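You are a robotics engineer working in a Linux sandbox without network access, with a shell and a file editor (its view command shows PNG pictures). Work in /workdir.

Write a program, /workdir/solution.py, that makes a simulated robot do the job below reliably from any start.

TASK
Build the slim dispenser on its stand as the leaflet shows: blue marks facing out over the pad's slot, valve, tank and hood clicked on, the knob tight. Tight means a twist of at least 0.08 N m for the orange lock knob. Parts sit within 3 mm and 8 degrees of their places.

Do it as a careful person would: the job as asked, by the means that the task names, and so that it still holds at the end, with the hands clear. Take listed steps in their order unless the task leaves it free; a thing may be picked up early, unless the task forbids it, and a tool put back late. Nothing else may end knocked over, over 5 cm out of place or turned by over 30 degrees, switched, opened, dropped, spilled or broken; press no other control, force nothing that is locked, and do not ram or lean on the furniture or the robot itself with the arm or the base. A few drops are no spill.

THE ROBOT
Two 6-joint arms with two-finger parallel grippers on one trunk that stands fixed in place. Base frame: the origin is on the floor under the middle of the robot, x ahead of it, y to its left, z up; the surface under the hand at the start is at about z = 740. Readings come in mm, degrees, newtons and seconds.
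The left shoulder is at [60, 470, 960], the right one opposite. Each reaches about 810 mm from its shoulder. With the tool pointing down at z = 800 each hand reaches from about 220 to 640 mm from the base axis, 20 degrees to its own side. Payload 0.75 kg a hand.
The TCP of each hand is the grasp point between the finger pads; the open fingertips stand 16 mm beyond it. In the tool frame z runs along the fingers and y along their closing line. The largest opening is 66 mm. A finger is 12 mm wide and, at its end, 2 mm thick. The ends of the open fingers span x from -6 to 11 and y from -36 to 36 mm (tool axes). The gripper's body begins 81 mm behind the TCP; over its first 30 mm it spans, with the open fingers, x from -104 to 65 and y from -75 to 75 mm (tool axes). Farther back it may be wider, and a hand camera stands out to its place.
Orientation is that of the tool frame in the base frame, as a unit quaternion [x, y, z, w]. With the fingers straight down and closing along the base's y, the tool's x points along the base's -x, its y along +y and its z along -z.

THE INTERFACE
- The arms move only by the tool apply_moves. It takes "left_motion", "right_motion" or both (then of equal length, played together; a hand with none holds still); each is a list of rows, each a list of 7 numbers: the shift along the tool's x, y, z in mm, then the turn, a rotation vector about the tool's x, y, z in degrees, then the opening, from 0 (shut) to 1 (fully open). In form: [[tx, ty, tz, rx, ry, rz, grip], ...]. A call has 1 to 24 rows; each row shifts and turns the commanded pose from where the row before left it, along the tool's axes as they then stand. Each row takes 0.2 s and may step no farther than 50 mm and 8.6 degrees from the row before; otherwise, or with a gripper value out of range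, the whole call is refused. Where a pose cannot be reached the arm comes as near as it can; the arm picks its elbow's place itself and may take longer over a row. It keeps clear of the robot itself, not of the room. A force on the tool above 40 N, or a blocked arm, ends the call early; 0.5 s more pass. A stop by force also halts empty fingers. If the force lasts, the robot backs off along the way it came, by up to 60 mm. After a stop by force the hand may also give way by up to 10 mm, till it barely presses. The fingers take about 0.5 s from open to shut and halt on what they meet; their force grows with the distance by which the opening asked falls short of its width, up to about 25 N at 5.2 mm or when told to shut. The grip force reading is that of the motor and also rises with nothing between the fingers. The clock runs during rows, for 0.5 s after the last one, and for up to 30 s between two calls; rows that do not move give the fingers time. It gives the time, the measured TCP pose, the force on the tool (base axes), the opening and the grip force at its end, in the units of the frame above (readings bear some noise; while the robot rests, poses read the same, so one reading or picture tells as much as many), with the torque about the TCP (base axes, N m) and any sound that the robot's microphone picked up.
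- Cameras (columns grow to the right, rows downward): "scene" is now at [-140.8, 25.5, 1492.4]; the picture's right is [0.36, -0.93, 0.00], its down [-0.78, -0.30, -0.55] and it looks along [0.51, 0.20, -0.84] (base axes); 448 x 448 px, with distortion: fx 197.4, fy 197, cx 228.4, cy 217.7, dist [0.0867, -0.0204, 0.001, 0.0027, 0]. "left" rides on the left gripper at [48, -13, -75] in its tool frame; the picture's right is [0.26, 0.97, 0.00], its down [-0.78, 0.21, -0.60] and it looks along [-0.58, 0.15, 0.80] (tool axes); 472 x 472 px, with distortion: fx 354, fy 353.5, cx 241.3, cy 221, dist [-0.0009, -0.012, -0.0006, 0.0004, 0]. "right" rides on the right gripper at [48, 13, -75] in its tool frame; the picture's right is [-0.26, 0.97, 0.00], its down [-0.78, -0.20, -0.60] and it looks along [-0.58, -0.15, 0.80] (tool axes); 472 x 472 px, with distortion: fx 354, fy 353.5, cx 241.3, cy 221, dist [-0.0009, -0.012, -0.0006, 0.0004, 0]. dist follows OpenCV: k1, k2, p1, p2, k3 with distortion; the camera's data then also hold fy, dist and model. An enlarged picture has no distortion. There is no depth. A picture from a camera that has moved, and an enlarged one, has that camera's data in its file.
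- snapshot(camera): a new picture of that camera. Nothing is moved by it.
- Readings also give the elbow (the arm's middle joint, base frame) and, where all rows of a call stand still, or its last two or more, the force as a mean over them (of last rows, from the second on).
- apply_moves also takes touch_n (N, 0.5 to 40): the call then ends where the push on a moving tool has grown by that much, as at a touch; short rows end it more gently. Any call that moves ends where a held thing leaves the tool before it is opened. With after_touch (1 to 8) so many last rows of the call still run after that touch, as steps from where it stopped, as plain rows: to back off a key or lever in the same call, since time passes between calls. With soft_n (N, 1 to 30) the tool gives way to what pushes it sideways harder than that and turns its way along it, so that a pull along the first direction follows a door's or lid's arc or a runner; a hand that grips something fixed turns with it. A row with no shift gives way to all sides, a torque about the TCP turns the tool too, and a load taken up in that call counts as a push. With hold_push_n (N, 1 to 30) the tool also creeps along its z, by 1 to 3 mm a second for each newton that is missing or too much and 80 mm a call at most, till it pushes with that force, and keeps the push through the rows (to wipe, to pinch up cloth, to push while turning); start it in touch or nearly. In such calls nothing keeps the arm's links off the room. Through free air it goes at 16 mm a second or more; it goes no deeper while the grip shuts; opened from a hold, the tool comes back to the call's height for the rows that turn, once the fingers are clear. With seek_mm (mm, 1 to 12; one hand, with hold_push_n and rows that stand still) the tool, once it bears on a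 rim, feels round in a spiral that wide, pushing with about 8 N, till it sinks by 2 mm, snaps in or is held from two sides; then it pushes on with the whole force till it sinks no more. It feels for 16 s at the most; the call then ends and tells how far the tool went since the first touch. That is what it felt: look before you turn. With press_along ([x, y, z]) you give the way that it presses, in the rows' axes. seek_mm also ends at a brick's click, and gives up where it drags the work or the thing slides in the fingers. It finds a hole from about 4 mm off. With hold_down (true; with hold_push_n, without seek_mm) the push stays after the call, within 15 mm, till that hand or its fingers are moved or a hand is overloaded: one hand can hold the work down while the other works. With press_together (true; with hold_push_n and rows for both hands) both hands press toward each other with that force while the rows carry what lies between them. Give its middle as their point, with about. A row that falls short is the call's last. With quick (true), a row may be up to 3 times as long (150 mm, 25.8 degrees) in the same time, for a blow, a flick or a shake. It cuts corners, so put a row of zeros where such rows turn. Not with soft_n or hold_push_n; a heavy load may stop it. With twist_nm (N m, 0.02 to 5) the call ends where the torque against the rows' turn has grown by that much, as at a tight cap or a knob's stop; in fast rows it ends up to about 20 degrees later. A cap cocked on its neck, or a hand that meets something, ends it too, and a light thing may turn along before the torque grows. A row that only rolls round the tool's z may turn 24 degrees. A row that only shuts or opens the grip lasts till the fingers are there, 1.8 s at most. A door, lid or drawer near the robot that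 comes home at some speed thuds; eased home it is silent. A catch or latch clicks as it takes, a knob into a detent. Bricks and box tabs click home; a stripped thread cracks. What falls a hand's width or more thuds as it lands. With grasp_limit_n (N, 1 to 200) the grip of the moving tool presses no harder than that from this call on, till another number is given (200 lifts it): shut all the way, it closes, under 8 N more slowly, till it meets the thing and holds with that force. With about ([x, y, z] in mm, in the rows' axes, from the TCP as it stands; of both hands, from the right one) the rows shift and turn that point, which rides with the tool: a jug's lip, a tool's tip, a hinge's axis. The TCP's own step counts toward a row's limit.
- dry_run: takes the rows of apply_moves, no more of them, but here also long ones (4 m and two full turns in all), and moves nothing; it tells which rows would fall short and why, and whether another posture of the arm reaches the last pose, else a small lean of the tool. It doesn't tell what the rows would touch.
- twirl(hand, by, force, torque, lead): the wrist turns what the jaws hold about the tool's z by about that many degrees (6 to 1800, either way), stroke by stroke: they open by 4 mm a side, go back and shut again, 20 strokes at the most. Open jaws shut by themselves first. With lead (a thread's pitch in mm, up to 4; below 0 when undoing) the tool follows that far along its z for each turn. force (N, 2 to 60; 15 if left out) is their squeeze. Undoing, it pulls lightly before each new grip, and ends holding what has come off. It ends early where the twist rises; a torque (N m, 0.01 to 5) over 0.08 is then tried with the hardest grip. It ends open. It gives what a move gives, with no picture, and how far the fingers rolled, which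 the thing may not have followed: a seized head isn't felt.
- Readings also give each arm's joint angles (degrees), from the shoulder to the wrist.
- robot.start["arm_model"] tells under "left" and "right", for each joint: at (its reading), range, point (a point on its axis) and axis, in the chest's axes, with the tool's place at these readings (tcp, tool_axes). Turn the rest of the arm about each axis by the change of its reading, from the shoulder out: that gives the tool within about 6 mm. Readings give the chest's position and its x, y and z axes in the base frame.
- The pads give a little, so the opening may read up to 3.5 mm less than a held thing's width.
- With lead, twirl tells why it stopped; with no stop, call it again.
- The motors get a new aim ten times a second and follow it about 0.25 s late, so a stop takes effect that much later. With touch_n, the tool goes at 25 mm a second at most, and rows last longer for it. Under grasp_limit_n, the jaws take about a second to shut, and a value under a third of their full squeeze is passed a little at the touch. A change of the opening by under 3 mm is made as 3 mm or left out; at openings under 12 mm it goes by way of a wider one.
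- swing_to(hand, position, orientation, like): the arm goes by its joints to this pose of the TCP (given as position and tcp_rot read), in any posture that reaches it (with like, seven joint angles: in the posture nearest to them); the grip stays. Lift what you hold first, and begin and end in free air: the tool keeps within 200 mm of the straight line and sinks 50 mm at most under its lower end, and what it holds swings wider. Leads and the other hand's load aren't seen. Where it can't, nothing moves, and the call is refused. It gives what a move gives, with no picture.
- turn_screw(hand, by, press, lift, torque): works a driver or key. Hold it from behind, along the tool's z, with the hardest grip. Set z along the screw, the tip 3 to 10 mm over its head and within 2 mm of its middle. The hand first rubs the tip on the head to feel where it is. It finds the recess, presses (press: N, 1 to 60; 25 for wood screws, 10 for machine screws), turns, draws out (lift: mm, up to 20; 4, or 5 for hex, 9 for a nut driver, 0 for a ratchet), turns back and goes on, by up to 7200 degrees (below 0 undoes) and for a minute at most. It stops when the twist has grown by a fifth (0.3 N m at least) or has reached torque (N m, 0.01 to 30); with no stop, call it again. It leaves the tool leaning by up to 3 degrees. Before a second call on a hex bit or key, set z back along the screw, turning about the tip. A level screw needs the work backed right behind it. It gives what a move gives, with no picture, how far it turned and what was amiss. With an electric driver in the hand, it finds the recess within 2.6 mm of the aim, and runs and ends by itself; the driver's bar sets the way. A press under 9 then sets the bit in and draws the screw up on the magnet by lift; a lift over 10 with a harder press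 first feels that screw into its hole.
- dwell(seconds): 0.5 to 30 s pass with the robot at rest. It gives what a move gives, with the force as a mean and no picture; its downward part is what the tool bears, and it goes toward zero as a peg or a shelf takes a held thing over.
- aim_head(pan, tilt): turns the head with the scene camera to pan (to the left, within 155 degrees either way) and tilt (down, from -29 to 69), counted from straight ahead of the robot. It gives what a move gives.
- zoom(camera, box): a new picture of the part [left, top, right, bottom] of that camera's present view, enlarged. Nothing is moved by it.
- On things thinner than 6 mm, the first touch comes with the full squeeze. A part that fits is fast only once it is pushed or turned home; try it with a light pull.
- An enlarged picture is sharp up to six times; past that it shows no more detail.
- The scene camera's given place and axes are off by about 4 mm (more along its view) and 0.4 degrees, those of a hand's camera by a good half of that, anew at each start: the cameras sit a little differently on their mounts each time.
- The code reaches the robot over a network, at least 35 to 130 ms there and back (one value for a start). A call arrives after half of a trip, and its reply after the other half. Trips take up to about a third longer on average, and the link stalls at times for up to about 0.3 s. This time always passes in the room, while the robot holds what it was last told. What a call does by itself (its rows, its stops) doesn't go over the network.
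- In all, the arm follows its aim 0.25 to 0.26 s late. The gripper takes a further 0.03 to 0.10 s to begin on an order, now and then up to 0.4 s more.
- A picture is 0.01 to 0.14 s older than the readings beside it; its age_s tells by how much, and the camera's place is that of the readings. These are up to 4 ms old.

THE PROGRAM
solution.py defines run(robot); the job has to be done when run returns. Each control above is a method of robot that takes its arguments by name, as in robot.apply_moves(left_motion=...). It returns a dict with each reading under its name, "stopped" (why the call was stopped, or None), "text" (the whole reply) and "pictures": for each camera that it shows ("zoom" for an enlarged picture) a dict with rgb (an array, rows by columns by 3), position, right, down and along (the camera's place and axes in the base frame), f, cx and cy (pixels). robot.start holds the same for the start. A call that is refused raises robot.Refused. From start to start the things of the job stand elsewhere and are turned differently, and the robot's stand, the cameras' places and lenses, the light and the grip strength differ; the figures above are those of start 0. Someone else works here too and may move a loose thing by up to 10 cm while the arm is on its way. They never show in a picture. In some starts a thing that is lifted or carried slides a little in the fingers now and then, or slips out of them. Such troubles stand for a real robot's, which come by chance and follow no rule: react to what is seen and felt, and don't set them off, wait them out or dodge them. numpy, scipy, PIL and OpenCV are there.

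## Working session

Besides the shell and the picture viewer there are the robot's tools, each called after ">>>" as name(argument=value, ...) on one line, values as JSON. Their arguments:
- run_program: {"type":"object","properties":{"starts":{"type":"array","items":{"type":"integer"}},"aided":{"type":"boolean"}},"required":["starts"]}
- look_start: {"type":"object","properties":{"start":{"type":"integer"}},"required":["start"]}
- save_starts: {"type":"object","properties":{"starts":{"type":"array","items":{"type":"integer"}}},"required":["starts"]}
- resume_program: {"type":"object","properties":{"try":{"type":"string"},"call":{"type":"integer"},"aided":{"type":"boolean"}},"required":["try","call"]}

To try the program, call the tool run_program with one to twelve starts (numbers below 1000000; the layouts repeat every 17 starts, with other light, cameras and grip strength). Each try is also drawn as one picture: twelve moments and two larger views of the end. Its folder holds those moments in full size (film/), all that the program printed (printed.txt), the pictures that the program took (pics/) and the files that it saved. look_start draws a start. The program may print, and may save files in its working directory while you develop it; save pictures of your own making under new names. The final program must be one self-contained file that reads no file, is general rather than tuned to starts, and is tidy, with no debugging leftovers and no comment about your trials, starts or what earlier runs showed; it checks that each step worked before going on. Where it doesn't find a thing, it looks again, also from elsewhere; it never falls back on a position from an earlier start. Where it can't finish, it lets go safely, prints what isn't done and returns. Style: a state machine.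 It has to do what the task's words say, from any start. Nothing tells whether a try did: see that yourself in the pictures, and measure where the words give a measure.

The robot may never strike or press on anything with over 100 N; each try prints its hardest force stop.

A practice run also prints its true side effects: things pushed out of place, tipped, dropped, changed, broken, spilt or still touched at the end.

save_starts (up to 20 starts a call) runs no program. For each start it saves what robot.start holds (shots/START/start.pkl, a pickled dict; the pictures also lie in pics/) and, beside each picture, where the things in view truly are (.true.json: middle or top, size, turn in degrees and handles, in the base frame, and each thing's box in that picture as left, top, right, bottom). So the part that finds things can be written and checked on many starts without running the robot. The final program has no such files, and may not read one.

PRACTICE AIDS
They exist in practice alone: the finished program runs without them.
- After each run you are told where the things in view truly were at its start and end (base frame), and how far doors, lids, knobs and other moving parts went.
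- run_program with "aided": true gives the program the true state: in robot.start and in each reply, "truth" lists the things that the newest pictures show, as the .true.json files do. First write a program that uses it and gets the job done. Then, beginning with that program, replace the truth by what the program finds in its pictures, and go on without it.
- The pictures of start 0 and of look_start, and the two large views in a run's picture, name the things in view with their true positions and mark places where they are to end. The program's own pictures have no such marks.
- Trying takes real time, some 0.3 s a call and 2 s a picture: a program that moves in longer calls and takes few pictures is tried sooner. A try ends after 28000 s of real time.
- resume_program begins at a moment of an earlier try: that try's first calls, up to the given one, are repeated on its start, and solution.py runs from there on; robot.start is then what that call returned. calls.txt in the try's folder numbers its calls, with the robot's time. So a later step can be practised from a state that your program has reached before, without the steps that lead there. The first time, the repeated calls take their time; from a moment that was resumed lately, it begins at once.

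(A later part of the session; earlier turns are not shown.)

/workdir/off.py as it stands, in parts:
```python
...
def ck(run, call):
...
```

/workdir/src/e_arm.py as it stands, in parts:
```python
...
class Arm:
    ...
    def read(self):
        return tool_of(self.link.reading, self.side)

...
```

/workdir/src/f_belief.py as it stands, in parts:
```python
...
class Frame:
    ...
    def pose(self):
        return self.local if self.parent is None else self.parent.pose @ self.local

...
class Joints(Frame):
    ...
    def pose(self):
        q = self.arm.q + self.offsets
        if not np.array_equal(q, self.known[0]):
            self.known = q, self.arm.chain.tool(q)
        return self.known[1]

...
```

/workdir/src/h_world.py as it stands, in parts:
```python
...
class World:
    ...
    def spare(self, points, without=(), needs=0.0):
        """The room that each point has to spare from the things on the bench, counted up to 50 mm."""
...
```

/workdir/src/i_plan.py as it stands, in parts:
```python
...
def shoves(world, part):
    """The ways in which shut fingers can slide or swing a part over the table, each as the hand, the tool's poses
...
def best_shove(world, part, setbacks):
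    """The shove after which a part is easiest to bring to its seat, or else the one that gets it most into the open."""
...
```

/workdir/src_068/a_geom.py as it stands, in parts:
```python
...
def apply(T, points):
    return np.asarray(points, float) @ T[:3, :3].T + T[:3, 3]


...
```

```bash
cd /workdir; sed -n 1,216p src/i_plan.py
```

```text
# --------------------------------------------------------------------------- choosing hands, grips and places

STANDOFF = 80.0                         # how far back from a grip the hand takes its first look
LIFT = 35.0
PLAYS = (18, 9)                         # by how much the jaws open wider than a part, as a rule and in a tight spot
LEANS = (15, 25, 35, 45, 55, 70, 90, 110, 125, 135, 145, 155)           # of the tool against a part's z
SPARE_LEANS = (50, 62, 80, 100, 118, 130)
REGRIP = 4.0                            # the price of putting a part down and taking it anew
HOLDS = dict(                           # the width between the fingers, and from where to where along the part's z
    nozzle=(24, 29, 40), pump=(28, 13, 36), valve=(22, 8, 19), tank=(56, 112, 142), pad=(46, 38, 61),
    strainer=(40.6, 26, 37), hood=(56, 4, 24), knob=(26.6, 0.5, 14))
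PASSING = dict(                         # how far above its seat a part clears all that it goes into or over
    nozzle=29, pump=8, valve=8, tank=66, pad=16, strainer=26, hood=20, knob=9)


class Grip:
    """The tool's pose in a part's frame. With leeway, the part may be let go that many mm over the table."""

    def __init__(self, T, width, cost=0.0, play=PLAYS[0], leeway=0):
        self.pose, self.width, self.cost, self.leeway, self.opening = T, width, cost, leeway, min(width + play, WIDEST)


@lru_cache
def grips(name):
    """The grips on a part, leaving out those that its symmetry repeats. The tank is as broad as the jaws open, so
    lying flat it is taken by the step under its neck or by the wall at its open end. Where the hood's sides are out
    of reach, its stud will do, and a pad that stands on its edge is taken by its faces."""
    kind, (width, low, high) = PARTS[name], HOLDS[name]
    found = []
    for lean in (0, 180, *np.outer(LEANS + SPARE_LEANS * (kind is not TANK), (1, -1)).flat):
        sine, cosine = np.sin(np.radians(lean)), np.cos(np.radians(lean))
        z = (low + high) / 2 - max((high - low) / 2 - 1.3 - 5 * abs(sine), 0) * np.clip(2 * cosine, -1, 1)
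        found.append(Grip(leaning((2 * sine, 0, z), 0, lean), width, float(abs(lean) in SPARE_LEANS)))
        if kind is TANK and abs(lean) <= 70:
            found.append(Grip(leaning((0, -8 * sine, 143 + abs(lean) / 12), 90, lean), 59, 1.0))
        if kind is TANK and abs(lean) >= 125:
            found += [Grip(leaning((x, 16 * sine, 14 * cosine ** 2 + 2), 90, lean), 3, 1.0) for x in (-31.5, 31.5)]
        if kind is PAD and 45 <= abs(lean) <= 135:
            found.append(Grip(leaning((0, -8 * sine, 40), 90, lean), 13.8, 1.0))
        if kind is HOOD and abs(lean) >= 110:
            found.append(Grip(leaning((2 * sine, 0, 11), 0, lean), width, 2.0))
        if kind is HOOD and lean in (25, 35, 45, 55):
            found += [Grip(spin(z=a) @ leaning((4 * sine, 0, 25.3 + 5 * sine), 0, lean), 6, 5.0) for a in range(0, 180, 20)]
    if kind is TANK:
        found += [Grip(leaning((0, -15 * np.sign(lean), 143 + abs(lean) / 12), 90, lean), 59, 2.0)
                  for lean in np.outer((45, 55, 70, 79), (1, -1)).flat]
    if kind.turns == (0,):
        found += [Grip(spin(z=180) @ grip.pose, grip.width, grip.cost) for grip in found]
    return [grip for grip in found if min(
        solid.distance(np.eye(4), apply(grip.pose, gripper_points(grip.opening)[0])).min() for solid in kind.solids) > 0.3]


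def alike(kind, T, rolls=(0,)):
    """The poses that look the same as T, as far as they can be gripped."""
    turns = kind.turns or heading(-T[2]) + (np.arange(0, 360, 15) if abs(T[2, 2]) > 0.95 else np.add.outer((0, 180), rolls).ravel())
    return np.array([T @ spin(z=a) for a in turns])


def rise(world, part):
    """How far a part is lifted before it may go sideways."""
    off_seat = part.middle - apply(world.stand.pose @ part.kind.seat, part.shape.middle)
    return max(LIFT, PASSING[part.name] + 20 - off_seat[2]) if np.hypot(off_seat[0], off_seat[1]) < 20 else LIFT


class Move:
    """A hand takes a part with a grip and brings it to a goal, which is its seat or a place on the table; or it
    shoves the part with its fingers shut, along a path that is given in the part's frame."""

    def __init__(self, cost, part, hand, grip, goal=None, seats=False, path=()):
        self.cost, self.part, self.hand, self.grip, self.goal, self.seats = cost, part, hand, grip, goal, seats
        self.start, self.path = part.pose, path


class Planner:
    """Finds the cheapest chain of moves that brings a part to its seat, by way of the table where need be.

    Place 0 is where the part is, place 1 its seat and the others lie on the table. Each place has a row for each of
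    the poses that look alike there, and `prices` holds what it costs a hand to be at a row with a grip. The prices
    are varied after setbacks, so that another way gets its turn. With `shun`, the first move has to end on the table
    and well away from that point; with `anywhere`, no more has to follow. With `starts`, the part is taken to be at
    whichever of those poses suits best."""

    def __init__(self, world, part, setbacks=0, without=(), shun=None, anywhere=False, starts=()):
        self.world, self.part, self.without, self.shun, self.anywhere = world, part, [part, *without], shun, anywhere
        self.ample, self.grips = 20 if starts else 8, grips(part.name)
        holder = next((hand for hand in world.hands if hand.held is part), None)
        if holder:
            facing = spin(z=0 if part.kind.turns else heading(part.local[1, :3]) - 90)
            self.grips = self.grips + [Grip(inv(part.local @ facing), holder.held_width + 1.5, leeway=3)]
        self.whims = np.random.default_rng(setbacks).random((2, 1, len(self.grips))) * min(0.7 * max(setbacks - 1, 0), 3)
        self.rows, self.places = np.zeros((0, 4, 4)), np.zeros(0, int)
        self.prices, self.checked, self.plays = np.zeros((2, 0, len(self.grips)), np.float32), set(), {}
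        here = [[part.pose @ facing]] if holder else [alike(part.kind, T, (0, -12, 12, -24, 24)) for T in starts or [part.pose]]
        self.add(np.concatenate(here)[None], rise(world, part))
        self.add(alike(part.kind, world.stand.pose @ part.kind.seat)[None], PASSING[part.name] + 20)
        if holder:
            self.prices[:, 0] = np.inf
            self.prices[world.hands.index(holder), 0, -1] = 0
            self.checked.add((world.hands.index(holder), 0, len(self.grips) - 1))

    def add(self, poses, lift, extra=0.0):
        """Adds places, each given as its rows, which may have extra prices."""
        rows, first = poses.reshape(-1, 4, 4), self.places[-1] + 1 if len(self.places) else 0
        prices = np.concatenate([self.awkwardness(some, lift) for some in np.array_split(rows, len(rows) // 500 + 1)], 1)
        prices += self.whims + np.broadcast_to(extra, poses.shape[:2]).reshape(-1, 1)
        self.places = np.r_[self.places, first + np.repeat(np.arange(len(poses)), poses.shape[1])]
        self.rows, self.prices = np.r_[self.rows, rows], np.concatenate([self.prices, prices], 1)

    def awkwardness(self, rows, lift):
        """The price of each hand at each of these rows with each grip, whatever else is on the table."""
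        tools = rows[:, None] @ np.array([grip.pose for grip in self.grips])
        lean = np.degrees(np.arccos(np.clip(-tools[..., 2, 2], -1, 1))) * np.where(tools[..., 2, 0] < 0.01, 1, -1)
        base = (np.minimum(abs(lean - 25), abs(lean + 25) + 20) / 40) ** 2 + [grip.cost for grip in self.grips]
        base += (tools[..., 2, 1] / 0.3) ** 2
        usable = (abs(lean) < 75) & (abs(tools[..., 2, 1]) < 0.45)
        usable &= tools[..., 2, :3] @ TIP + tools[..., 2, 3] - 5 * abs(tools[..., 2, 0]) + [grip.leeway for grip in self.grips] > TABLE
        usable[usable] = (tools[usable][:, 2, :3] @ BODY_SHAPE.points.T).min(-1) + tools[usable][:, 2, 3] > TABLE + 8
        prices, T = np.full((2, *base.shape), np.inf, np.float32), tools[usable]
        for i, hand in enumerate(self.world.hands):
            prices[i][usable] = base[usable] + hand.strain(T) + hand.strain(backed(T, STANDOFF)) / 2 + hand.strain(raised(T, lift)) / 2
        return prices

    def add_table(self):
        world, kind = self.world, self.part.kind
        spots = apply(world.stand.pose, list(product(range(-200, 161, 30), range(-300, 401, 35), [2])))
        spots = spots[np.minimum(world.inset(spots), world.spare(spots, self.without)) > 25]
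        box = np.array(list(product(*np.linspace(kind.shape.low, kind.shape.high, 3).T)))
        for rests in kind.steady:
            span = 360 if abs(rests[0][2, 2]) < 0.99 else 360 // len(kind.turns) if kind.turns else 1
            turned = np.array([np.concatenate([alike(kind, spin(z=yaw) @ T) for T in rests]) for yaw in range(0, span, 15)])
            outline = spots[:, None, None] + np.array([apply(T, box) * (1, 1, 0) for T in turned[:, 0]])
            room = np.minimum(world.inset(outline) + 10, world.spare(outline, self.without)).min(-1)
            poses = np.array([shift(x, y, TABLE) for x, y, _ in spots])[:, None, None] @ turned
            tipping = 2.0 * (np.arange(turned.shape[1]) * len(rests) >= turned.shape[1])
            brink = np.maximum(60 + 1.5 * apply(rests[0], box)[:, 2].max() - world.inset(spots), 0) / 100
            detour = np.linalg.norm(spots - self.part.middle, axis=1) + np.linalg.norm(spots - world.stand.middle, axis=1)
            price = (np.maximum(50 - room, 0) / 25) ** 2 + (brink ** 2 + detour / 400)[:, None]
            self.add(poses[room > 14], LIFT, price[room > 14, None] + tipping)

    def tightness(self, i, row, k):
        """The price of the room that a hand has at a row, coming and going with its fingers open."""
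        hand, grip = self.world.hands[i], self.grips[k]
        T, idle = raised(self.rows[row] @ grip.pose, grip.leeway * (self.places[row] > 1)), self.world.other(hand).home
        postures = [hand.posture(P) for P in [backed(T, back) for back in (0, 10, 30, 55, STANDOFF)] + [raised(T, LIFT)]]
        for surcharge, play in enumerate([12] if self.places[row] else PLAYS):
            opening = min(grip.width + play, WIDEST)
            spares = list(takewhile(lambda spare: spare >= 0, (
                -1 if q is None else self.world.clearance(hand, q, opening, self.without, other_at=idle) for q in postures)))
            if len(spares) == len(postures):
                self.plays[i, row, k] = play
                return surcharge + 2 * (max(self.ample - min(spares[1:]), 0) / 8) ** 2
        return np.inf

    def chain(self):
        """The cheapest chain at present prices: its cost, and the hand, row and grip at which each move starts and ends."""
        starts = np.searchsorted(self.places, np.arange(self.places[-1] + 1))
        value = np.full(len(starts), np.inf, np.float32)
        for _ in range(4):
            value[:2], value[2:] = (np.inf, 0), 0 if self.anywhere else value[2:]
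            arriving = self.prices + value[self.places, None]
            leaving = self.prices + arriving.min(1, keepdims=True)
            value = REGRIP + np.minimum.reduceat(leaving.min((0, 2)), starts)
        steps, place, cost = [], 0, None
        while place != 1 and len(steps) < (2 if self.anywhere else 8):
            ends = arriving
            if place == 0 and self.shun is not None:
                near = (self.places == 1) | (np.linalg.norm(self.rows[:, :2, 3] - self.shun[:2], axis=1) < 140)
                ends = np.where(near[:, None], np.inf, arriving)
            rows = np.nonzero(self.places == place)[0]
            total = self.prices[:, rows] + ends.min(1, keepdims=True)
            i, row, k = np.unravel_index(total.argmin(), total.shape)
            cost = total.min() if cost is None else cost
            if cost == np.inf:
                break
            steps += [(i, rows[row], k), (i, ends[i, :, k].argmin(), k)]
            place = self.places[steps[-1][1]]
        return cost, steps

    def check(self, steps):
        for step in set(steps) - self.checked:
            self.prices[step] += self.tightness(*step)
            self.checked.add(step)

    def solved(self):
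        """The cheapest chain whose every step has had its room checked. Where the way out of the first place is
        blocked, the next cheapest ones are checked along with it."""
        first = self.prices[:, :np.sum(self.places == 0)]
        for _ in range(400):
            cost, steps = self.chain()
            if self.checked.issuperset(steps):
                return cost, steps
            self.check(steps)
            if self.prices[steps[0]] == np.inf:
                ranked = zip(*np.unravel_index(np.argsort(first, None)[:np.isfinite(first).sum()], first.shape))
                self.check([step for step in ranked if step not in self.checked][:12])
        return np.inf, []

    def best(self):
        cost, steps = self.solved()
        if cost <= REGRIP + 2 or np.isinf(self.prices[:, self.places == 0]).all():
            return cost, steps
        self.add_table()
        return self.solved()

    def first_move(self):
        cost, steps = self.best()
        if not steps:
            return None
        (i, start, k), (_, end, _) = steps[:2]
        grip = self.grips[k]
        turned = inv(self.part.pose) @ self.rows[start]
        return Move(cost, self.part, self.world.hands[i], Grip(turned @ grip.pose, grip.width, play=self.plays.get(steps[0], 0)),
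                    inv(self.world.stand.pose) @ self.rows[end] @ inv(turned), self.places[end] == 1)
```

```bash
cd /workdir; cat > t68.py <<'EOF'
exec(open('off.py').read())
log=lambda *a: None
b=ck('069_start116',284); w=b.world; p=w.things['valve']
for h in w.hands: h.arm.solved=(w.link.reading,h.home)
print(p.middle,p.pose[:3,2], w.things['rack'].pose[:3,3], w.spare(apply(p.pose,p.kind.surface),[p]).min())
o=list(shoves(w,p)); print(len(o))
for h,path,end in o[::max(1,len(o)//12)]: print(h.side,len(path),apply(end,p.shape.middle),end[:3,2], w.spare(apply(end,p.kind.surface),[p]).mean())
print(best_shove(w,p,2))
EOF
python t68.py
```

```text
[ 412.  -156.9  750.4] [-0.  1.  0.] [ 375.4 -153.4  740. ] 0.9993211012185306
18
right 4 [ 406.3 -146.   750.4] [-0.8  0.6  0. ] 5.616168385760294
right 4 [ 411.7 -136.9  750.4] [-0.  1.  0.] 11.23534425194378
right 5 [ 411.6 -126.9  750.4] [-0.  1.  0.] 11.053822088584228
right 6 [ 411.5 -116.9  750.4] [-0.  1.  0.] 10.882689111581707
right 7 [ 411.4 -106.9  750.4] [-0.  1.  0.] 10.721945513309556
right 8 [411.3 -96.9 750.4] [-0.  1.  0.] 10.571591475342903
right 4 [ 406.6 -168.   750.4] [0.8 0.6 0. ] 6.666197831282661
right 4 [ 412.3 -176.9  750.4] [-0.  1.  0.] 12.065320545476766
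right 5 [ 412.5 -186.9  750.4] [-0.  1.  0.] 12.298785379303581
right 6 [ 412.7 -196.9  750.4] [-0.  1.  0.] 12.542638020013197
right 7 [ 412.9 -206.9  750.4] [-0.  1.  0.] 12.796878200203343
right 8 [ 413.1 -216.9  750.4] [-0.  1.  0.] 13.061505641732095
right 9 [ 413.3 -226.9  750.4] [-0.  1.  0.] 13.682092992604197
right 10 [ 413.6 -236.9  750.4] [-0.  1.  0.] 16.888858070681273
right 11 [ 413.8 -246.9  750.4] [-0.  1.  0.] 23.450224271635026
right 12 [ 414.1 -256.9  750.4] [-0.  1.  0.] 31.862265697626643
right 13 [ 414.3 -266.9  750.4] [-0.  1.  0.] 40.93086468261412
right 14 [ 414.6 -276.9  750.4] [-0.  1.  0.] 47.67140175231632
<__main__.Move object at 0x7faf6ead7770>
```

```bash
cd /workdir && wc -l src/*.py && cat mk.sh && ls
```

```text
   231 src/a_geom.py
   180 src/b_things.py
   347 src/c_vision.py
    71 src/d_kin.py
   166 src/e_arm.py
   152 src/f_belief.py
   219 src/g_hand.py
   366 src/h_world.py
   314 src/i_plan.py
   546 src/k_build.py
  2592 total
#!/bin/bash
# mk.sh [extra files]: builds solution.py with the development hook
cat src/*.py hook.py "$@" > solution.py && python -m py_compile solution.py
__pycache__
a1.txt
a2.txt
ck
colours.pkl
dev.py
e1.py
ed.py
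ex1.py
ex2.py
ex3.py
ex4.py
ex5.py
ex6.py
exlib.py
hook.py
hp.py
hs.py
kn.sh
lg.sh
lib0.py
m_finger.py
m_finger2.py
m_pad.py
m_parts.py
m_stand.py
mc1.txt
mc2.txt
mk.sh
mont.py
off.py
pics
pk.py
plot.py
pset.py
pz.py
runs
shots
sm.sh
solution.py
src
src_042
src_058
src_063
src_065
src_066
src_068
st.sh
start0
surv.py
t.py
t2.py
t20.py
t21.py
t22.py
t23.py
t24.py
t25.py
t26.py
t27.py
t28.py
t29.py
t3.py
t30.py
t31.py
t32.py
t33.py
t34.py
t35.py
t36.py
t37.py
t38.py
t39.py
t4.py
t40.py
t41.py
t42.py
t43.py
t44.py
t45.py
t46.py
t47.py
t48.py
t49.py
t5.py
t50.py
t51.py
t52.py
t53.py
t54.py
t55.py
t56.py
t57.py
t58.py
t59.py
t6.py
t60.py
t61.py
t62.py
t63.py
t64.py
t65.py
t66.py
t67.py
t68.py
t7.py
t8.py
t9.py
tw.py
vs.py
x1.py
x2.py
x3.py
x4.py
x5.py
x6.py
x7.py
x8.py
```

```bash
cd /workdir && cat src/k_build.py
```

```text
# --------------------------------------------------------------------------- the job

SUPPORT = dict(nozzle='stand', pump='nozzle', valve='pump', tank='stand', pad='stand', strainer='tank', hood='tank', knob='hood')
RIM = dict(PASSING, tank=9, hood=6)     # how far above its seat a part meets the rim that it goes into or over
INSIDE = dict(                          # and from where on it is caught there, so that pulling it back could undo the stack
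    nozzle=15, pump=4.5, valve=4.5, tank=4.5, pad=8, strainer=20, hood=3.3, knob=8)
PROUD = dict(valve=1.5, tank=1.5, hood=1.5, knob=6.2)   # and how far it rests till it is clicked or screwed on
SETTLING = dict(strainer=0, knob=1)     # N; these go down by themselves, and a push would only rock the stack
CLICKS = ('valve', 'tank', 'hood')
TOPS = dict(                            # the opening and the height at which the fingertips press on a part
    nozzle=(17, 40), pump=(19, 36), valve=(0, 19), tank=(36, 152), pad=(0, 63), strainer=(31, 37), hood=(40, 24))
BASE = np.array(list(product((-48, 33), (-28, 28), (29, 52))))          # the regions that are watched while a part goes on
TOP = np.array(list(product((-33, 33), (-28, 28), (160, 187))))
TWIST = 0.14                            # N m; what the knob needs, with a margin for the reading
PATIENCE = 10                           # setbacks with one part before giving up


class Builder:
    """The state machine. Each state is a method that returns the next one."""

    def __init__(self, robot):
        self.world, self.refusal = World(robot), robot.Refused
        self.link, self.todo = self.world.link, list(PARTS)
        self.view = self.move = self.hand = self.part = self.shun = self.arc = self.trouble = None
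        self.setbacks = self.pecks = self.presses = self.unseen = self.vain = self.rechecks = 0
        self.heights, self.twists, self.drag, self.showings = [], [], None, {}

    def run(self):
        state = self.wake
        while state:
            try:
                state = state()
            except (Setback, self.refusal) as trouble:
                self.setbacks, self.trouble = self.setbacks + 1, trouble
                state = self.recover if self.setbacks < PATIENCE + 4 else self.let_go if state != self.let_go else None
        print('Not fitted: %s; %s.' % (', '.join(self.todo), self.trouble) if self.todo else 'The dispenser is built.')

    # ----------------------------------------------------------------------- finding and choosing

    def wake(self):
        for hand in self.world.hands:
            self.world.gauge(hand)
        return self.survey

    def survey(self):
        for hand in self.world.hands:
            self.world.park(hand)
        self.view = self.world.panorama()
        if self.setbacks >= PATIENCE:
            return None
        return self.scout if self.todo and not self.locate() else self.take_stock

    def locate(self):
        """Finds the parts on the list in the head's view. Tells whether that leaves no doubt about the next one."""
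        world = self.world
        due = world.things[self.todo[0]]
        world.search(self.view, self.todo, due if due is self.part else None)
        if self.vain > 1:
            due.found, self.vain = False, 0
        elif due is self.part and (self.setbacks or not due.found) and world.rummage(self.view, due):
            return False
        return due.found

    def take_stock(self):
        """Puts the parts that are no longer on their seats back on the list, going by how well each first showed there.
        A stray part may hide those under it, so it is found before they are judged."""
        for part in [self.world.things[name] for name in reversed(PARTS) if name not in self.todo]:
            seen = self.world.observe(self.view, part)
            if seen is not None:
                first = self.showings.setdefault(part.name, part.scores[self.view.frame])
                part.found = seen or part.scores[self.view.frame] >= 0.6 * first
            if not part.found:
                self.part, self.todo = part, [name for name in PARTS if name in self.todo + [part.name]]
                return self.take_stock if self.locate() else self.scout
        if not self.todo and self.rechecks < 2:
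            self.recheck()
        return self.plan if self.todo else None

    def recheck(self):
        """Puts back on the list what the last steps may have upset: the loose pad, and the catches under the knob."""
        pad, self.rechecks = self.world.things['pad'], self.rechecks + 1
        pad.loosen(spread(0.1, 3.0), pad.pose[:3, 3])
        self.world.observe(self.view, pad)
        self.todo = ['pad'] if self.world.astray(pad) > 2 else [] if self.latched() else ['knob']

    def scout(self):
        """Looks for the next part with the hands' cameras: where it seems to be, on its seat and all over the bench."""
        world = self.world
        due = world.things[self.todo[0]]
        bench = [(x, y, TABLE) for x, y in ((380, -170), (350, 60), (380, 300), (620, 320), (560, 110), (590, -150))]
        for place in [due.middle] * bool(due.found) + [apply(world.seat(due), due.shape.middle)] * world.stand.found + bench:
            hand = world.hands[int(place[1] < 0)]
            T = vantage(world, hand, np.array([place]), leans=(0, 12), distances=(330, 400))
            if T is not None:
                hand.arm.set_opening(WIDEST)
                world.travel(hand, T)
                if world.stand.found and hand.lens.covers(world.stand.corners):
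                    world.look(hand.lens, [world.stand])
                hand.drift()
                view = hand.lens.view()
                world.search(view, [due.name], due)
                if due is self.part:
                    world.rummage(view, due)
                due.found = due.found and world.credible(hand.lens, due)
                world.park(hand)
            if due.found:
                self.view = world.panorama()
                return self.take_stock
        raise Setback('the %s is nowhere to be seen' % due.name)

    def plan(self):
        """Chooses the next move: of the next part, or else of a later one that is in its way."""
        world = self.world
        part = self.part = world.things[self.todo[0]]
        if self.mounted() and (self.presses < 4 or part.kind in (HOOD, KNOB)):      # pulling these would undo the stack
            return self.wind if part.kind is KNOB and not self.tight() else self.press
        self.shun, self.pecks, self.presses, self.heights, self.twists = None, 0, 0, [], []
        self.move = Planner(world, part, self.setbacks).first_move()
        for other in sorted(self.near(part, 120), key=lambda thing: np.linalg.norm(thing.middle - part.middle)):
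            if self.move is None and other.name in self.todo and Planner(world, part, without=[other]).first_move():
                self.shun = part.middle
                self.move = Planner(world, other, self.setbacks, shun=self.shun).first_move()
        self.move = self.move or best_shove(world, part, self.setbacks)
        if self.move is None:
            part.found = False
            raise Setback('no hand can take the %s' % part.name)
        self.hand, self.part = self.move.hand, self.move.part
        return self.approach

    def near(self, part, reach):
        return [thing for thing in self.world.known([part]) if thing.name not in SCENERY
                and np.linalg.norm(thing.middle - part.middle) < reach + thing.shape.radius]

    # ----------------------------------------------------------------------- picking up

    def gripping(self):
        """The tool's pose for the planned grip, as the part lies now."""
        return self.part.pose @ self.move.grip.pose

    def confirm(self, others=()):
        """Measures the part with the hand that is about to take it."""
        world, hand, part = self.world, self.hand, self.part
        part.found = bool(world.look(hand.lens, [part, *others], part.corners)
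                          or world.orient(hand, [part]) and world.look(hand.lens, [part]))
        self.vain = 0 if part.found else self.vain + 1
        if not part.found or max(gap(part.pose, self.move.start)) > 15:
            raise Setback('the %s is not where it was' % part.name)

    def approach(self):
        self.hand.arm.set_opening(self.move.grip.opening)
        self.world.travel(self.hand, backed(self.gripping(), STANDOFF))
        self.part.loosen(lying_cover(2.0, 2.0), self.part.middle)
        self.confirm(self.near(self.part, 50))
        return self.shove if len(self.move.path) else self.grasp

    def shove(self):
        """Pushes a part that no hand can take to where one can."""
        hand, part = self.hand, self.part
        hand.arm.set_opening(0)
        hand.glide(backed(self.gripping(), 40))
        if self.world.look(hand.lens, [part]) is False:
            raise Setback('the %s is not where it was' % part.name)
        hand.glide(self.gripping(), 8)
        hand.arm.touching, path = True, part.pose @ self.move.path
        part.found, self.setbacks = False, self.setbacks + 1
        hand.follow([T for a, b in zip(path, path[1:]) for T in line(a, b, 6)] + [path[-2]])
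        hand.withdraw()
        return self.survey

    def grasp(self):
        hand, part = self.hand, self.part
        hand.glide(backed(self.gripping(), 35))
        for back in (14, 3):
            self.confirm()
            hand.steer(backed(self.gripping(), back))
        self.confirm()
        for _ in range(3):
            hand.creep(self.gripping())
            if np.linalg.norm(hand.miss(self.gripping())) < 1.2:
                break
        hand.arm.touching = True
        hand.arm.set_opening(0, grasp_limit_n=200)
        if hand.empty or abs(hand.width - self.move.grip.width + 1.3) > 3:
            raise Setback('the fingers missed the %s' % part.name)
        hand.drift()
        hand.held, hand.held_width, self.unseen = part, hand.width, 0
        part.hang_on(hand.tool)
        self.inspect()
        return self.lift

    def inspect(self):
        """Measures how the part sits in the fingers."""
        hand, part = self.hand, self.part
        for mm, degrees in ((1.0, 2.0), (4.0, 8.0)):
            part.loosen(spread(mm, degrees), apply(hand.pose, TIP))
            if self.world.look(hand.lens, [part]) is not False:
                self.unseen = 0
                return
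        self.unseen += 1
        raise Setback('the %s does not show in the fingers' % part.name)

    def lift(self):
        """Lifts the part till it is clear of everything."""
        world, hand = self.world, self.hand
        for mm in (rise(world, self.part), 30, 30, 30, 30, 30):
            if hand.arm.touching or (world.room(hand) < 10 and hand.posture(raised(hand.pose, mm)) is not None):
                hand.glide(raised(hand.pose, mm), 7)
                hand.arm.touching = False
        if self.unseen < 2:
            self.inspect()
        return self.carry

    # ----------------------------------------------------------------------- putting in place

    def support(self):
        return self.world.things[SUPPORT[self.part.name]]

    def unsupported(self):
        """Whether the top of the stack has been missed in several views."""
        return self.support().kind in (TANK, HOOD) and self.support().name not in self.todo and self.support().misses > 2

    def seat(self):
        """Where the part belongs, going by the thing that it goes on."""
        return self.support().pose @ inv(self.support().kind.seat) @ self.part.kind.seat

    def offset(self):
        """How far the part is to the side of its seat and above it, in mm, and how far it is turned from it."""
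        error, turns = inv(self.seat()) @ self.part.pose, self.part.kind.turns
        turned = min(gap(error, spin(z=a))[1] for a in turns) if turns else angle(error[:3, 2], UP)
        return np.hypot(error[0, 3], error[1, 3]), error[2, 3], turned

    def mounted(self):
        aside, height, turned = self.offset()
        return aside < 3.5 and turned < 9 and -4 < height < INSIDE[self.part.name] + 0.7

    def placing(self, height=0.0):
        """The tool's pose that holds the part so high over its goal. After misses, the aim circles round the seat."""
        under = self.support() if self.move.seats else self.world.stand
        dither = turn(UP * 137 * self.pecks)[0] * np.clip(0.25 * (self.pecks - 2), 0, 0.9)
        return pose(dither + UP * height) @ under.pose @ inv(under.kind.seat) @ self.move.goal @ inv(self.part.local)

    def foot(self):
        return self.part.local[:3, 3]

    def miss(self, height=0.0):
        """From so high over its goal to where the foot of the part is."""
        return self.hand.miss(self.placing(height), self.foot())

    def carry(self):
        """Brings the part over its goal. One that has slid out of measure is put down, to be taken anew."""
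        world, hand, part = self.world, self.hand, self.part
        askew = self.unseen > 1
        aside = askew or self.setbacks >= PATIENCE or self.unsupported()
        move = (Planner(world, part, shun=world.stand.middle if aside else self.shun).first_move()
                or Planner(world, part, shun=world.stand.middle, anywhere=True).first_move())
        if move is None:
            raise Setback('there is no place for the %s' % part.name)
        self.move = move
        if askew:
            world.travel(hand, self.placing(LIFT + 15 + TABLE - apply(self.placing(), hand.load())[:, 2].min()))
            return self.set_down
        world.travel(hand, self.placing(PASSING[part.name] + 30 if move.seats else LIFT), self.inspect if part.kind is TANK else None)
        self.inspect()
        if not move.seats:
            hand.glide(self.placing(12), 6)
            return self.set_down
        joint = apply(self.seat(), part.shape.points[::3] * (1, 1, 0) + UP * (RIM[part.name] + 2))
        self.watch()
        T = vantage(world, world.other(hand), joint, unit(joint.mean(0) - hand.camera.pose[:3, 3]), [part])
        if T is not None:
            world.other(hand).arm.set_opening(WIDEST)
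            world.travel(world.other(hand), T)
        return self.align

    def watch(self):
        """Measures the part against what it goes on, with each camera that has them in sight, and gives what each one
        tells. Where a camera misses it, the part or the arm is not where it seems, and it looks again with more doubt."""
        world, part = self.world, self.part
        site = np.r_[part.corners, apply(world.stand.pose, BASE if part.kind.seat[2, 3] < 100 else TOP)]
        things = list(dict.fromkeys([part, self.support(), world.stand] + [world.things['tank']] * (part.kind is PAD)))
        before, seen = part.pose, []
        if part.name in MARKS and part.sure < 1:
            world.look(world.head, [part])
        if part.kind is HOOD:
            world.look(world.head, things, np.r_[site, self.support().corners])
        for hand in (self.hand, world.other(self.hand)):
            if hand.lens.covers(part.corners) and gap(hand.camera.pose, part.pose)[0] < 450:
                seen.append(world.look(hand.lens, things, site))
                if seen[-1] is False:
                    frame, doubt = (self.hand.tool, spread(5.0, 1.0)) if self.hand.held else (part, spread(3.0, 4.0))
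                    frame.loosen(doubt, part.middle)
                    seen[-1] = world.look(hand.lens, things, site)
        if gap(before, part.pose)[1] > 90:
            raise Setback('the %s faces the wrong way' % part.name)
        return seen

    def align(self):
        """Brings the part down to just over the rim, in line with it. The hood has next to no play."""
        hand, name = self.hand, self.part.name
        rim = RIM[name]
        for height in sorted({PASSING[name] + 17, rim + 17, rim + 10}, reverse=True):
            if height < self.miss()[2] + 2:
                if False in self.watch() and not self.pecks and self.setbacks < 3:
                    raise Setback('the cameras disagree about the %s' % name)
                hand.steer(self.placing(height), self.foot())
        for _ in range(3):
            self.watch()
            error = twist_between(hand.pose, self.placing())[3:]
            if np.linalg.norm(error) < 1.5 and (name != 'hood' or abs(error[2]) < 0.4):
                break
            hand.glide(self.placing(rim + 8), 6)
        if self.unsupported():
            raise Setback('the %s is not on its seat' % self.support().name)
        hand.creep(self.placing(rim + 4), self.foot())
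        self.watch()
        for _ in range(4):
            miss = self.miss(rim)
            if np.hypot(miss[0], miss[1]) < 0.7:
                break
            hand.creep(self.placing(rim + max(miss[2] - 0.5, 2)), self.foot())
        self.link.catches = min(self.link.catches, self.due_catches() - (name in CLICKS))
        return self.insert

    def set_down(self):
        self.hand.descend(self.placing(), self.foot())
        return self.release

    def insert(self):
        """Lowers the part onto its seat. Where it lands on the rim instead, it is lifted off for another go."""
        hand, name = self.hand, self.part.name
        before, proud = self.miss()[2], PROUD.get(name, 0)
        for _ in range(3):
            hand.descend(self.placing(proud), self.foot(), RIM[name] - proud)
            if not proud + 2.5 < self.miss()[2] < RIM[name] - 1:
                break
        hand.bear((SETTLING.get(name, 4),))
        self.support().loosen(spread(0.3, 0.1), self.support().middle)
        self.inspect()
        self.watch()
        _, height, turned = self.offset()
        sinking = proud + 2.5 < height < min(before, RIM[name]) - 1.5
        if height < INSIDE[name] and turned < (4 if name == 'hood' else 8) and not sinking:
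            return self.click if name in CLICKS else self.release
        hand.bear((0,))
        if sinking:
            return self.insert
        hand.creep(self.placing(max(RIM[name] + 5, height + 4)), self.foot())
        hand.arm.touching = False
        self.pecks += 1
        if self.pecks % (8 if name == 'hood' else 4) == 0:
            self.support().loosen(spread(2.0, 0.5), self.support().middle)
            self.part.sure, self.part.scores[hand.camera] = 0.0, 1.0
            raise Setback('the %s does not go in' % name)
        return self.align

    def click(self):
        self.hand.bear((10, 16, 22), self.latched)
        self.hand.bear((0,))
        return self.release

    def release(self):
        hand, part = self.hand, self.part
        hand.held = None
        part.hang_on(self.world.stand)
        hand.arm.set_opening(hand.held_width + 14)
        hand.withdraw(10 * (part.pose[2, 2] > 0.9))
        if not self.move.seats:
            part.loosen(spread(1.5, 2.0), part.middle)
        return self.verify if self.move.seats else self.survey

    # ----------------------------------------------------------------------- making fast

    def due_catches(self):
        """How many catches hold once the next part is home."""
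        return sum(name not in self.todo[1:] for name in CLICKS)

    def latched(self):
        return self.link.catches >= self.due_catches()

    def reach_top(self, thing, height, opening):
        """Brings the handiest hand near to the top of a part that sits in its place."""
        world, point = self.world, apply(thing.pose, UP * height)
        hand, self.arc = widest_arc(world, thing, point, opening)
        self.hand = hand
        world.park(world.other(hand))
        hand.arm.set_opening(opening)
        world.travel(hand, backed(pose(point) @ self.arc[len(self.arc) // 2], 45))
        self.review()

    def review(self):
        """Measures the part anew where it sits."""
        for thing, doubt in ((self.support(), spread(0.5, 0.2)), (self.part, spread(1.5, 1.5))):
            if thing is not self.world.stand:
                thing.loosen(doubt, thing.middle)
        self.part.found = any(self.watch()) and self.offset()[1] > -4
        if not self.part.found or not self.mounted():
            self.part.loosen(spread(3.0, 3.0), self.part.middle)
            raise Setback('the %s is not on its seat' % self.part.name)

    def press(self):
        """Presses the part home with the fingertips, and all that lies under it. The catches do not take under a
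        push on the knob, so the fingertips go on the hood to both sides of it. A loose part is also set upright."""
        thing = self.support() if self.part.kind is KNOB else self.part
        opening, height = TOPS[thing.name]
        self.presses += 1
        self.reach_top(thing, height, opening)
        hand, T = self.hand, self.arc[len(self.arc) // 2]
        edge = TIP + (5 * (T[2, 0] < -0.1), 0, 0)

        def touching(above):
            return pose(apply(thing.pose, UP * height) + UP * above - apply(T, edge)) @ T

        hand.glide(touching(10), 8)
        self.watch()
        hand.creep(touching(4), edge)
        hand.descend(touching(0), edge)
        if thing.name in CLICKS:
            hand.bear((6, 11, 16, 21, 26)[:3 + self.presses], self.latched)
        else:
            hand.bear((3,))
            hand.creep(pose((apply(self.seat(), UP * height) - apply(thing.pose, UP * height)) * (1, 1, 0)) @ hand.pose)
            hand.bear((8,))
        hand.bear((3,))
        hand.withdraw(15)
        return self.verify

    def around(self, i, sunk=0.0):
        """A pose of the arc round the knob. Leaning fingers reach a little past its axis, so as not to slide off."""
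        ahead = self.arc[i][:3, 2] * (1, 1, 0)
        return pose(apply(self.part.pose, UP * (4 + 3 * np.linalg.norm(ahead) - sunk)) + 5 * ahead) @ self.arc[i]

    def stroke(self, stops, grip):
        """Turns the knob along the arc with a grip of so many N. Gives the mean of the twists read at the stops after
        the first, or None where the fingers lost hold."""
        hand, first, twists = self.hand, stops[0], []
        here = min(range(len(self.arc)), key=lambda i: gap(self.arc[i], hand.pose)[1])
        hand.follow([self.around(i) for i in [*range(here, first, -1), first]])
        self.review()
        for _ in range(2):
            if np.linalg.norm(hand.miss(self.around(first))) > 0.6:
                hand.creep(self.around(first))
        hand.arm.touching = True
        if grip:
            hand.arm.set_opening(0, grasp_limit_n=grip)
        for start, end in zip(stops, stops[1:]):
            if hand.arm.follow([hand.as_read(self.around(i, (i - first) / (stops[-1] - first))) for i in range(start + 1, end + 1)]):
                hand.arm.set_opening(42)
                hand.withdraw()
                return None
            twists.append(hand.twist_about(self.part.middle))
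        hand.arm.set_opening(42)
        hand.arm.touching = False
        return np.mean(twists)

    def tight(self):
        return sum(twist > TWIST for twist in self.twists) >= 2

    def wind(self):
        """Brings the open fingers round the knob."""
        self.reach_top(self.part, 6, 42)
        self.hand.glide(self.around(len(self.arc) // 2), 8)
        self.drag = None
        return self.run_down

    def run_down(self):
        """Runs the knob down its thread, with a grip so light that it hardly rocks the stack."""
        stalled = len(self.heights) > 3 and self.heights[-4] - 0.3 < self.heights[-1] < 3
        if stalled or len(self.heights) * len(self.arc) > 700:
            return self.tighten
        held = self.stroke((0, len(self.arc) - 1), 1.5) is not None
        self.heights.append(self.offset()[1])
        return self.run_down if held else self.wind

    def tighten(self):
        """Turns the knob on in short, firm strokes, which slip when it is tight. The twist on it is what the arm
        reads beyond its own drag, as felt with open fingers."""
        stops = np.unique(np.clip(len(self.arc) // 2 + np.array([-5, 0, 2, 4]), 0, len(self.arc) - 1))
        if self.drag is None:
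            self.drag = self.stroke(stops, 0)
            return self.wind if self.drag is None else self.tighten
        if len(self.twists) > 60:
            raise Setback('the knob does not get tight')
        twist = self.stroke(stops, min(10 + 2.5 * sum(twist > TWIST / 3 for twist in self.twists), 24))
        self.twists.append(0.0 if twist is None else twist - self.drag)
        if twist is None:
            return self.wind
        if not self.tight():
            return self.tighten
        self.hand.withdraw()
        return self.verify

    def verify(self):
        """Goes on to the next part only when this one is seen to be home and heard to be fast."""
        part = self.part
        self.review()
        if part.kind is KNOB and not self.tight():
            return self.wind
        (_, height, turned), fast = self.offset(), self.latched() or part.name not in PROUD
        if self.presses < 4 and not (fast and (height < 1.3 and turned < 3.5 or part.kind is KNOB or self.presses > 1)):
            return self.press
        if height > 2.5 + (part.kind is KNOB) or not (fast or self.setbacks > 2):
            raise Setback('the %s does not go home' % part.name)
        if part.name in PROUD or self.latched():
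            self.link.catches = self.due_catches()
        part.put(self.world.seat(part), spread(0.4, 0.3), self.world.stand)
        self.todo.remove(part.name)
        self.showings.pop(part.name, None)
        self.setbacks = self.presses = 0
        return self.survey

    # ----------------------------------------------------------------------- setbacks

    def recover(self):
        """Carries on with a part that is still in the fingers; else backs the hands off and looks at everything anew."""
        world = self.world
        for hand in world.hands:
            if hand.slipped:
                self.link.call('dwell', seconds=1)
                hand.held_width, hand.held.misses, self.unseen = hand.width, 1, 2
                if hand.empty:
                    hand.held.lose(hand.held.pose)
                    hand.held = None
            if hand.held:
                world.park(world.other(hand))
                return self.release if self.move.seats and self.mounted() else self.lift
            if hand.arm.touching or world.room(hand) < 10:
                hand.arm.set_opening(hand.width + 14)
                hand.withdraw()
        return self.survey

    def let_go(self):
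        """The last resort: lowers a part that is still in the fingers till it bears on something, and lets go."""
        for hand in self.world.hands:
            part, hand.held = hand.held, None
            if part:
                hand.descend(raised(hand.pose, TABLE - apply(part.pose, part.shape.points)[:, 2].min()), TIP)
            if hand.arm.touching:
                hand.arm.set_opening(hand.width + 14)
                hand.withdraw()
        return None


def run(robot):
    Builder(robot).run()
```

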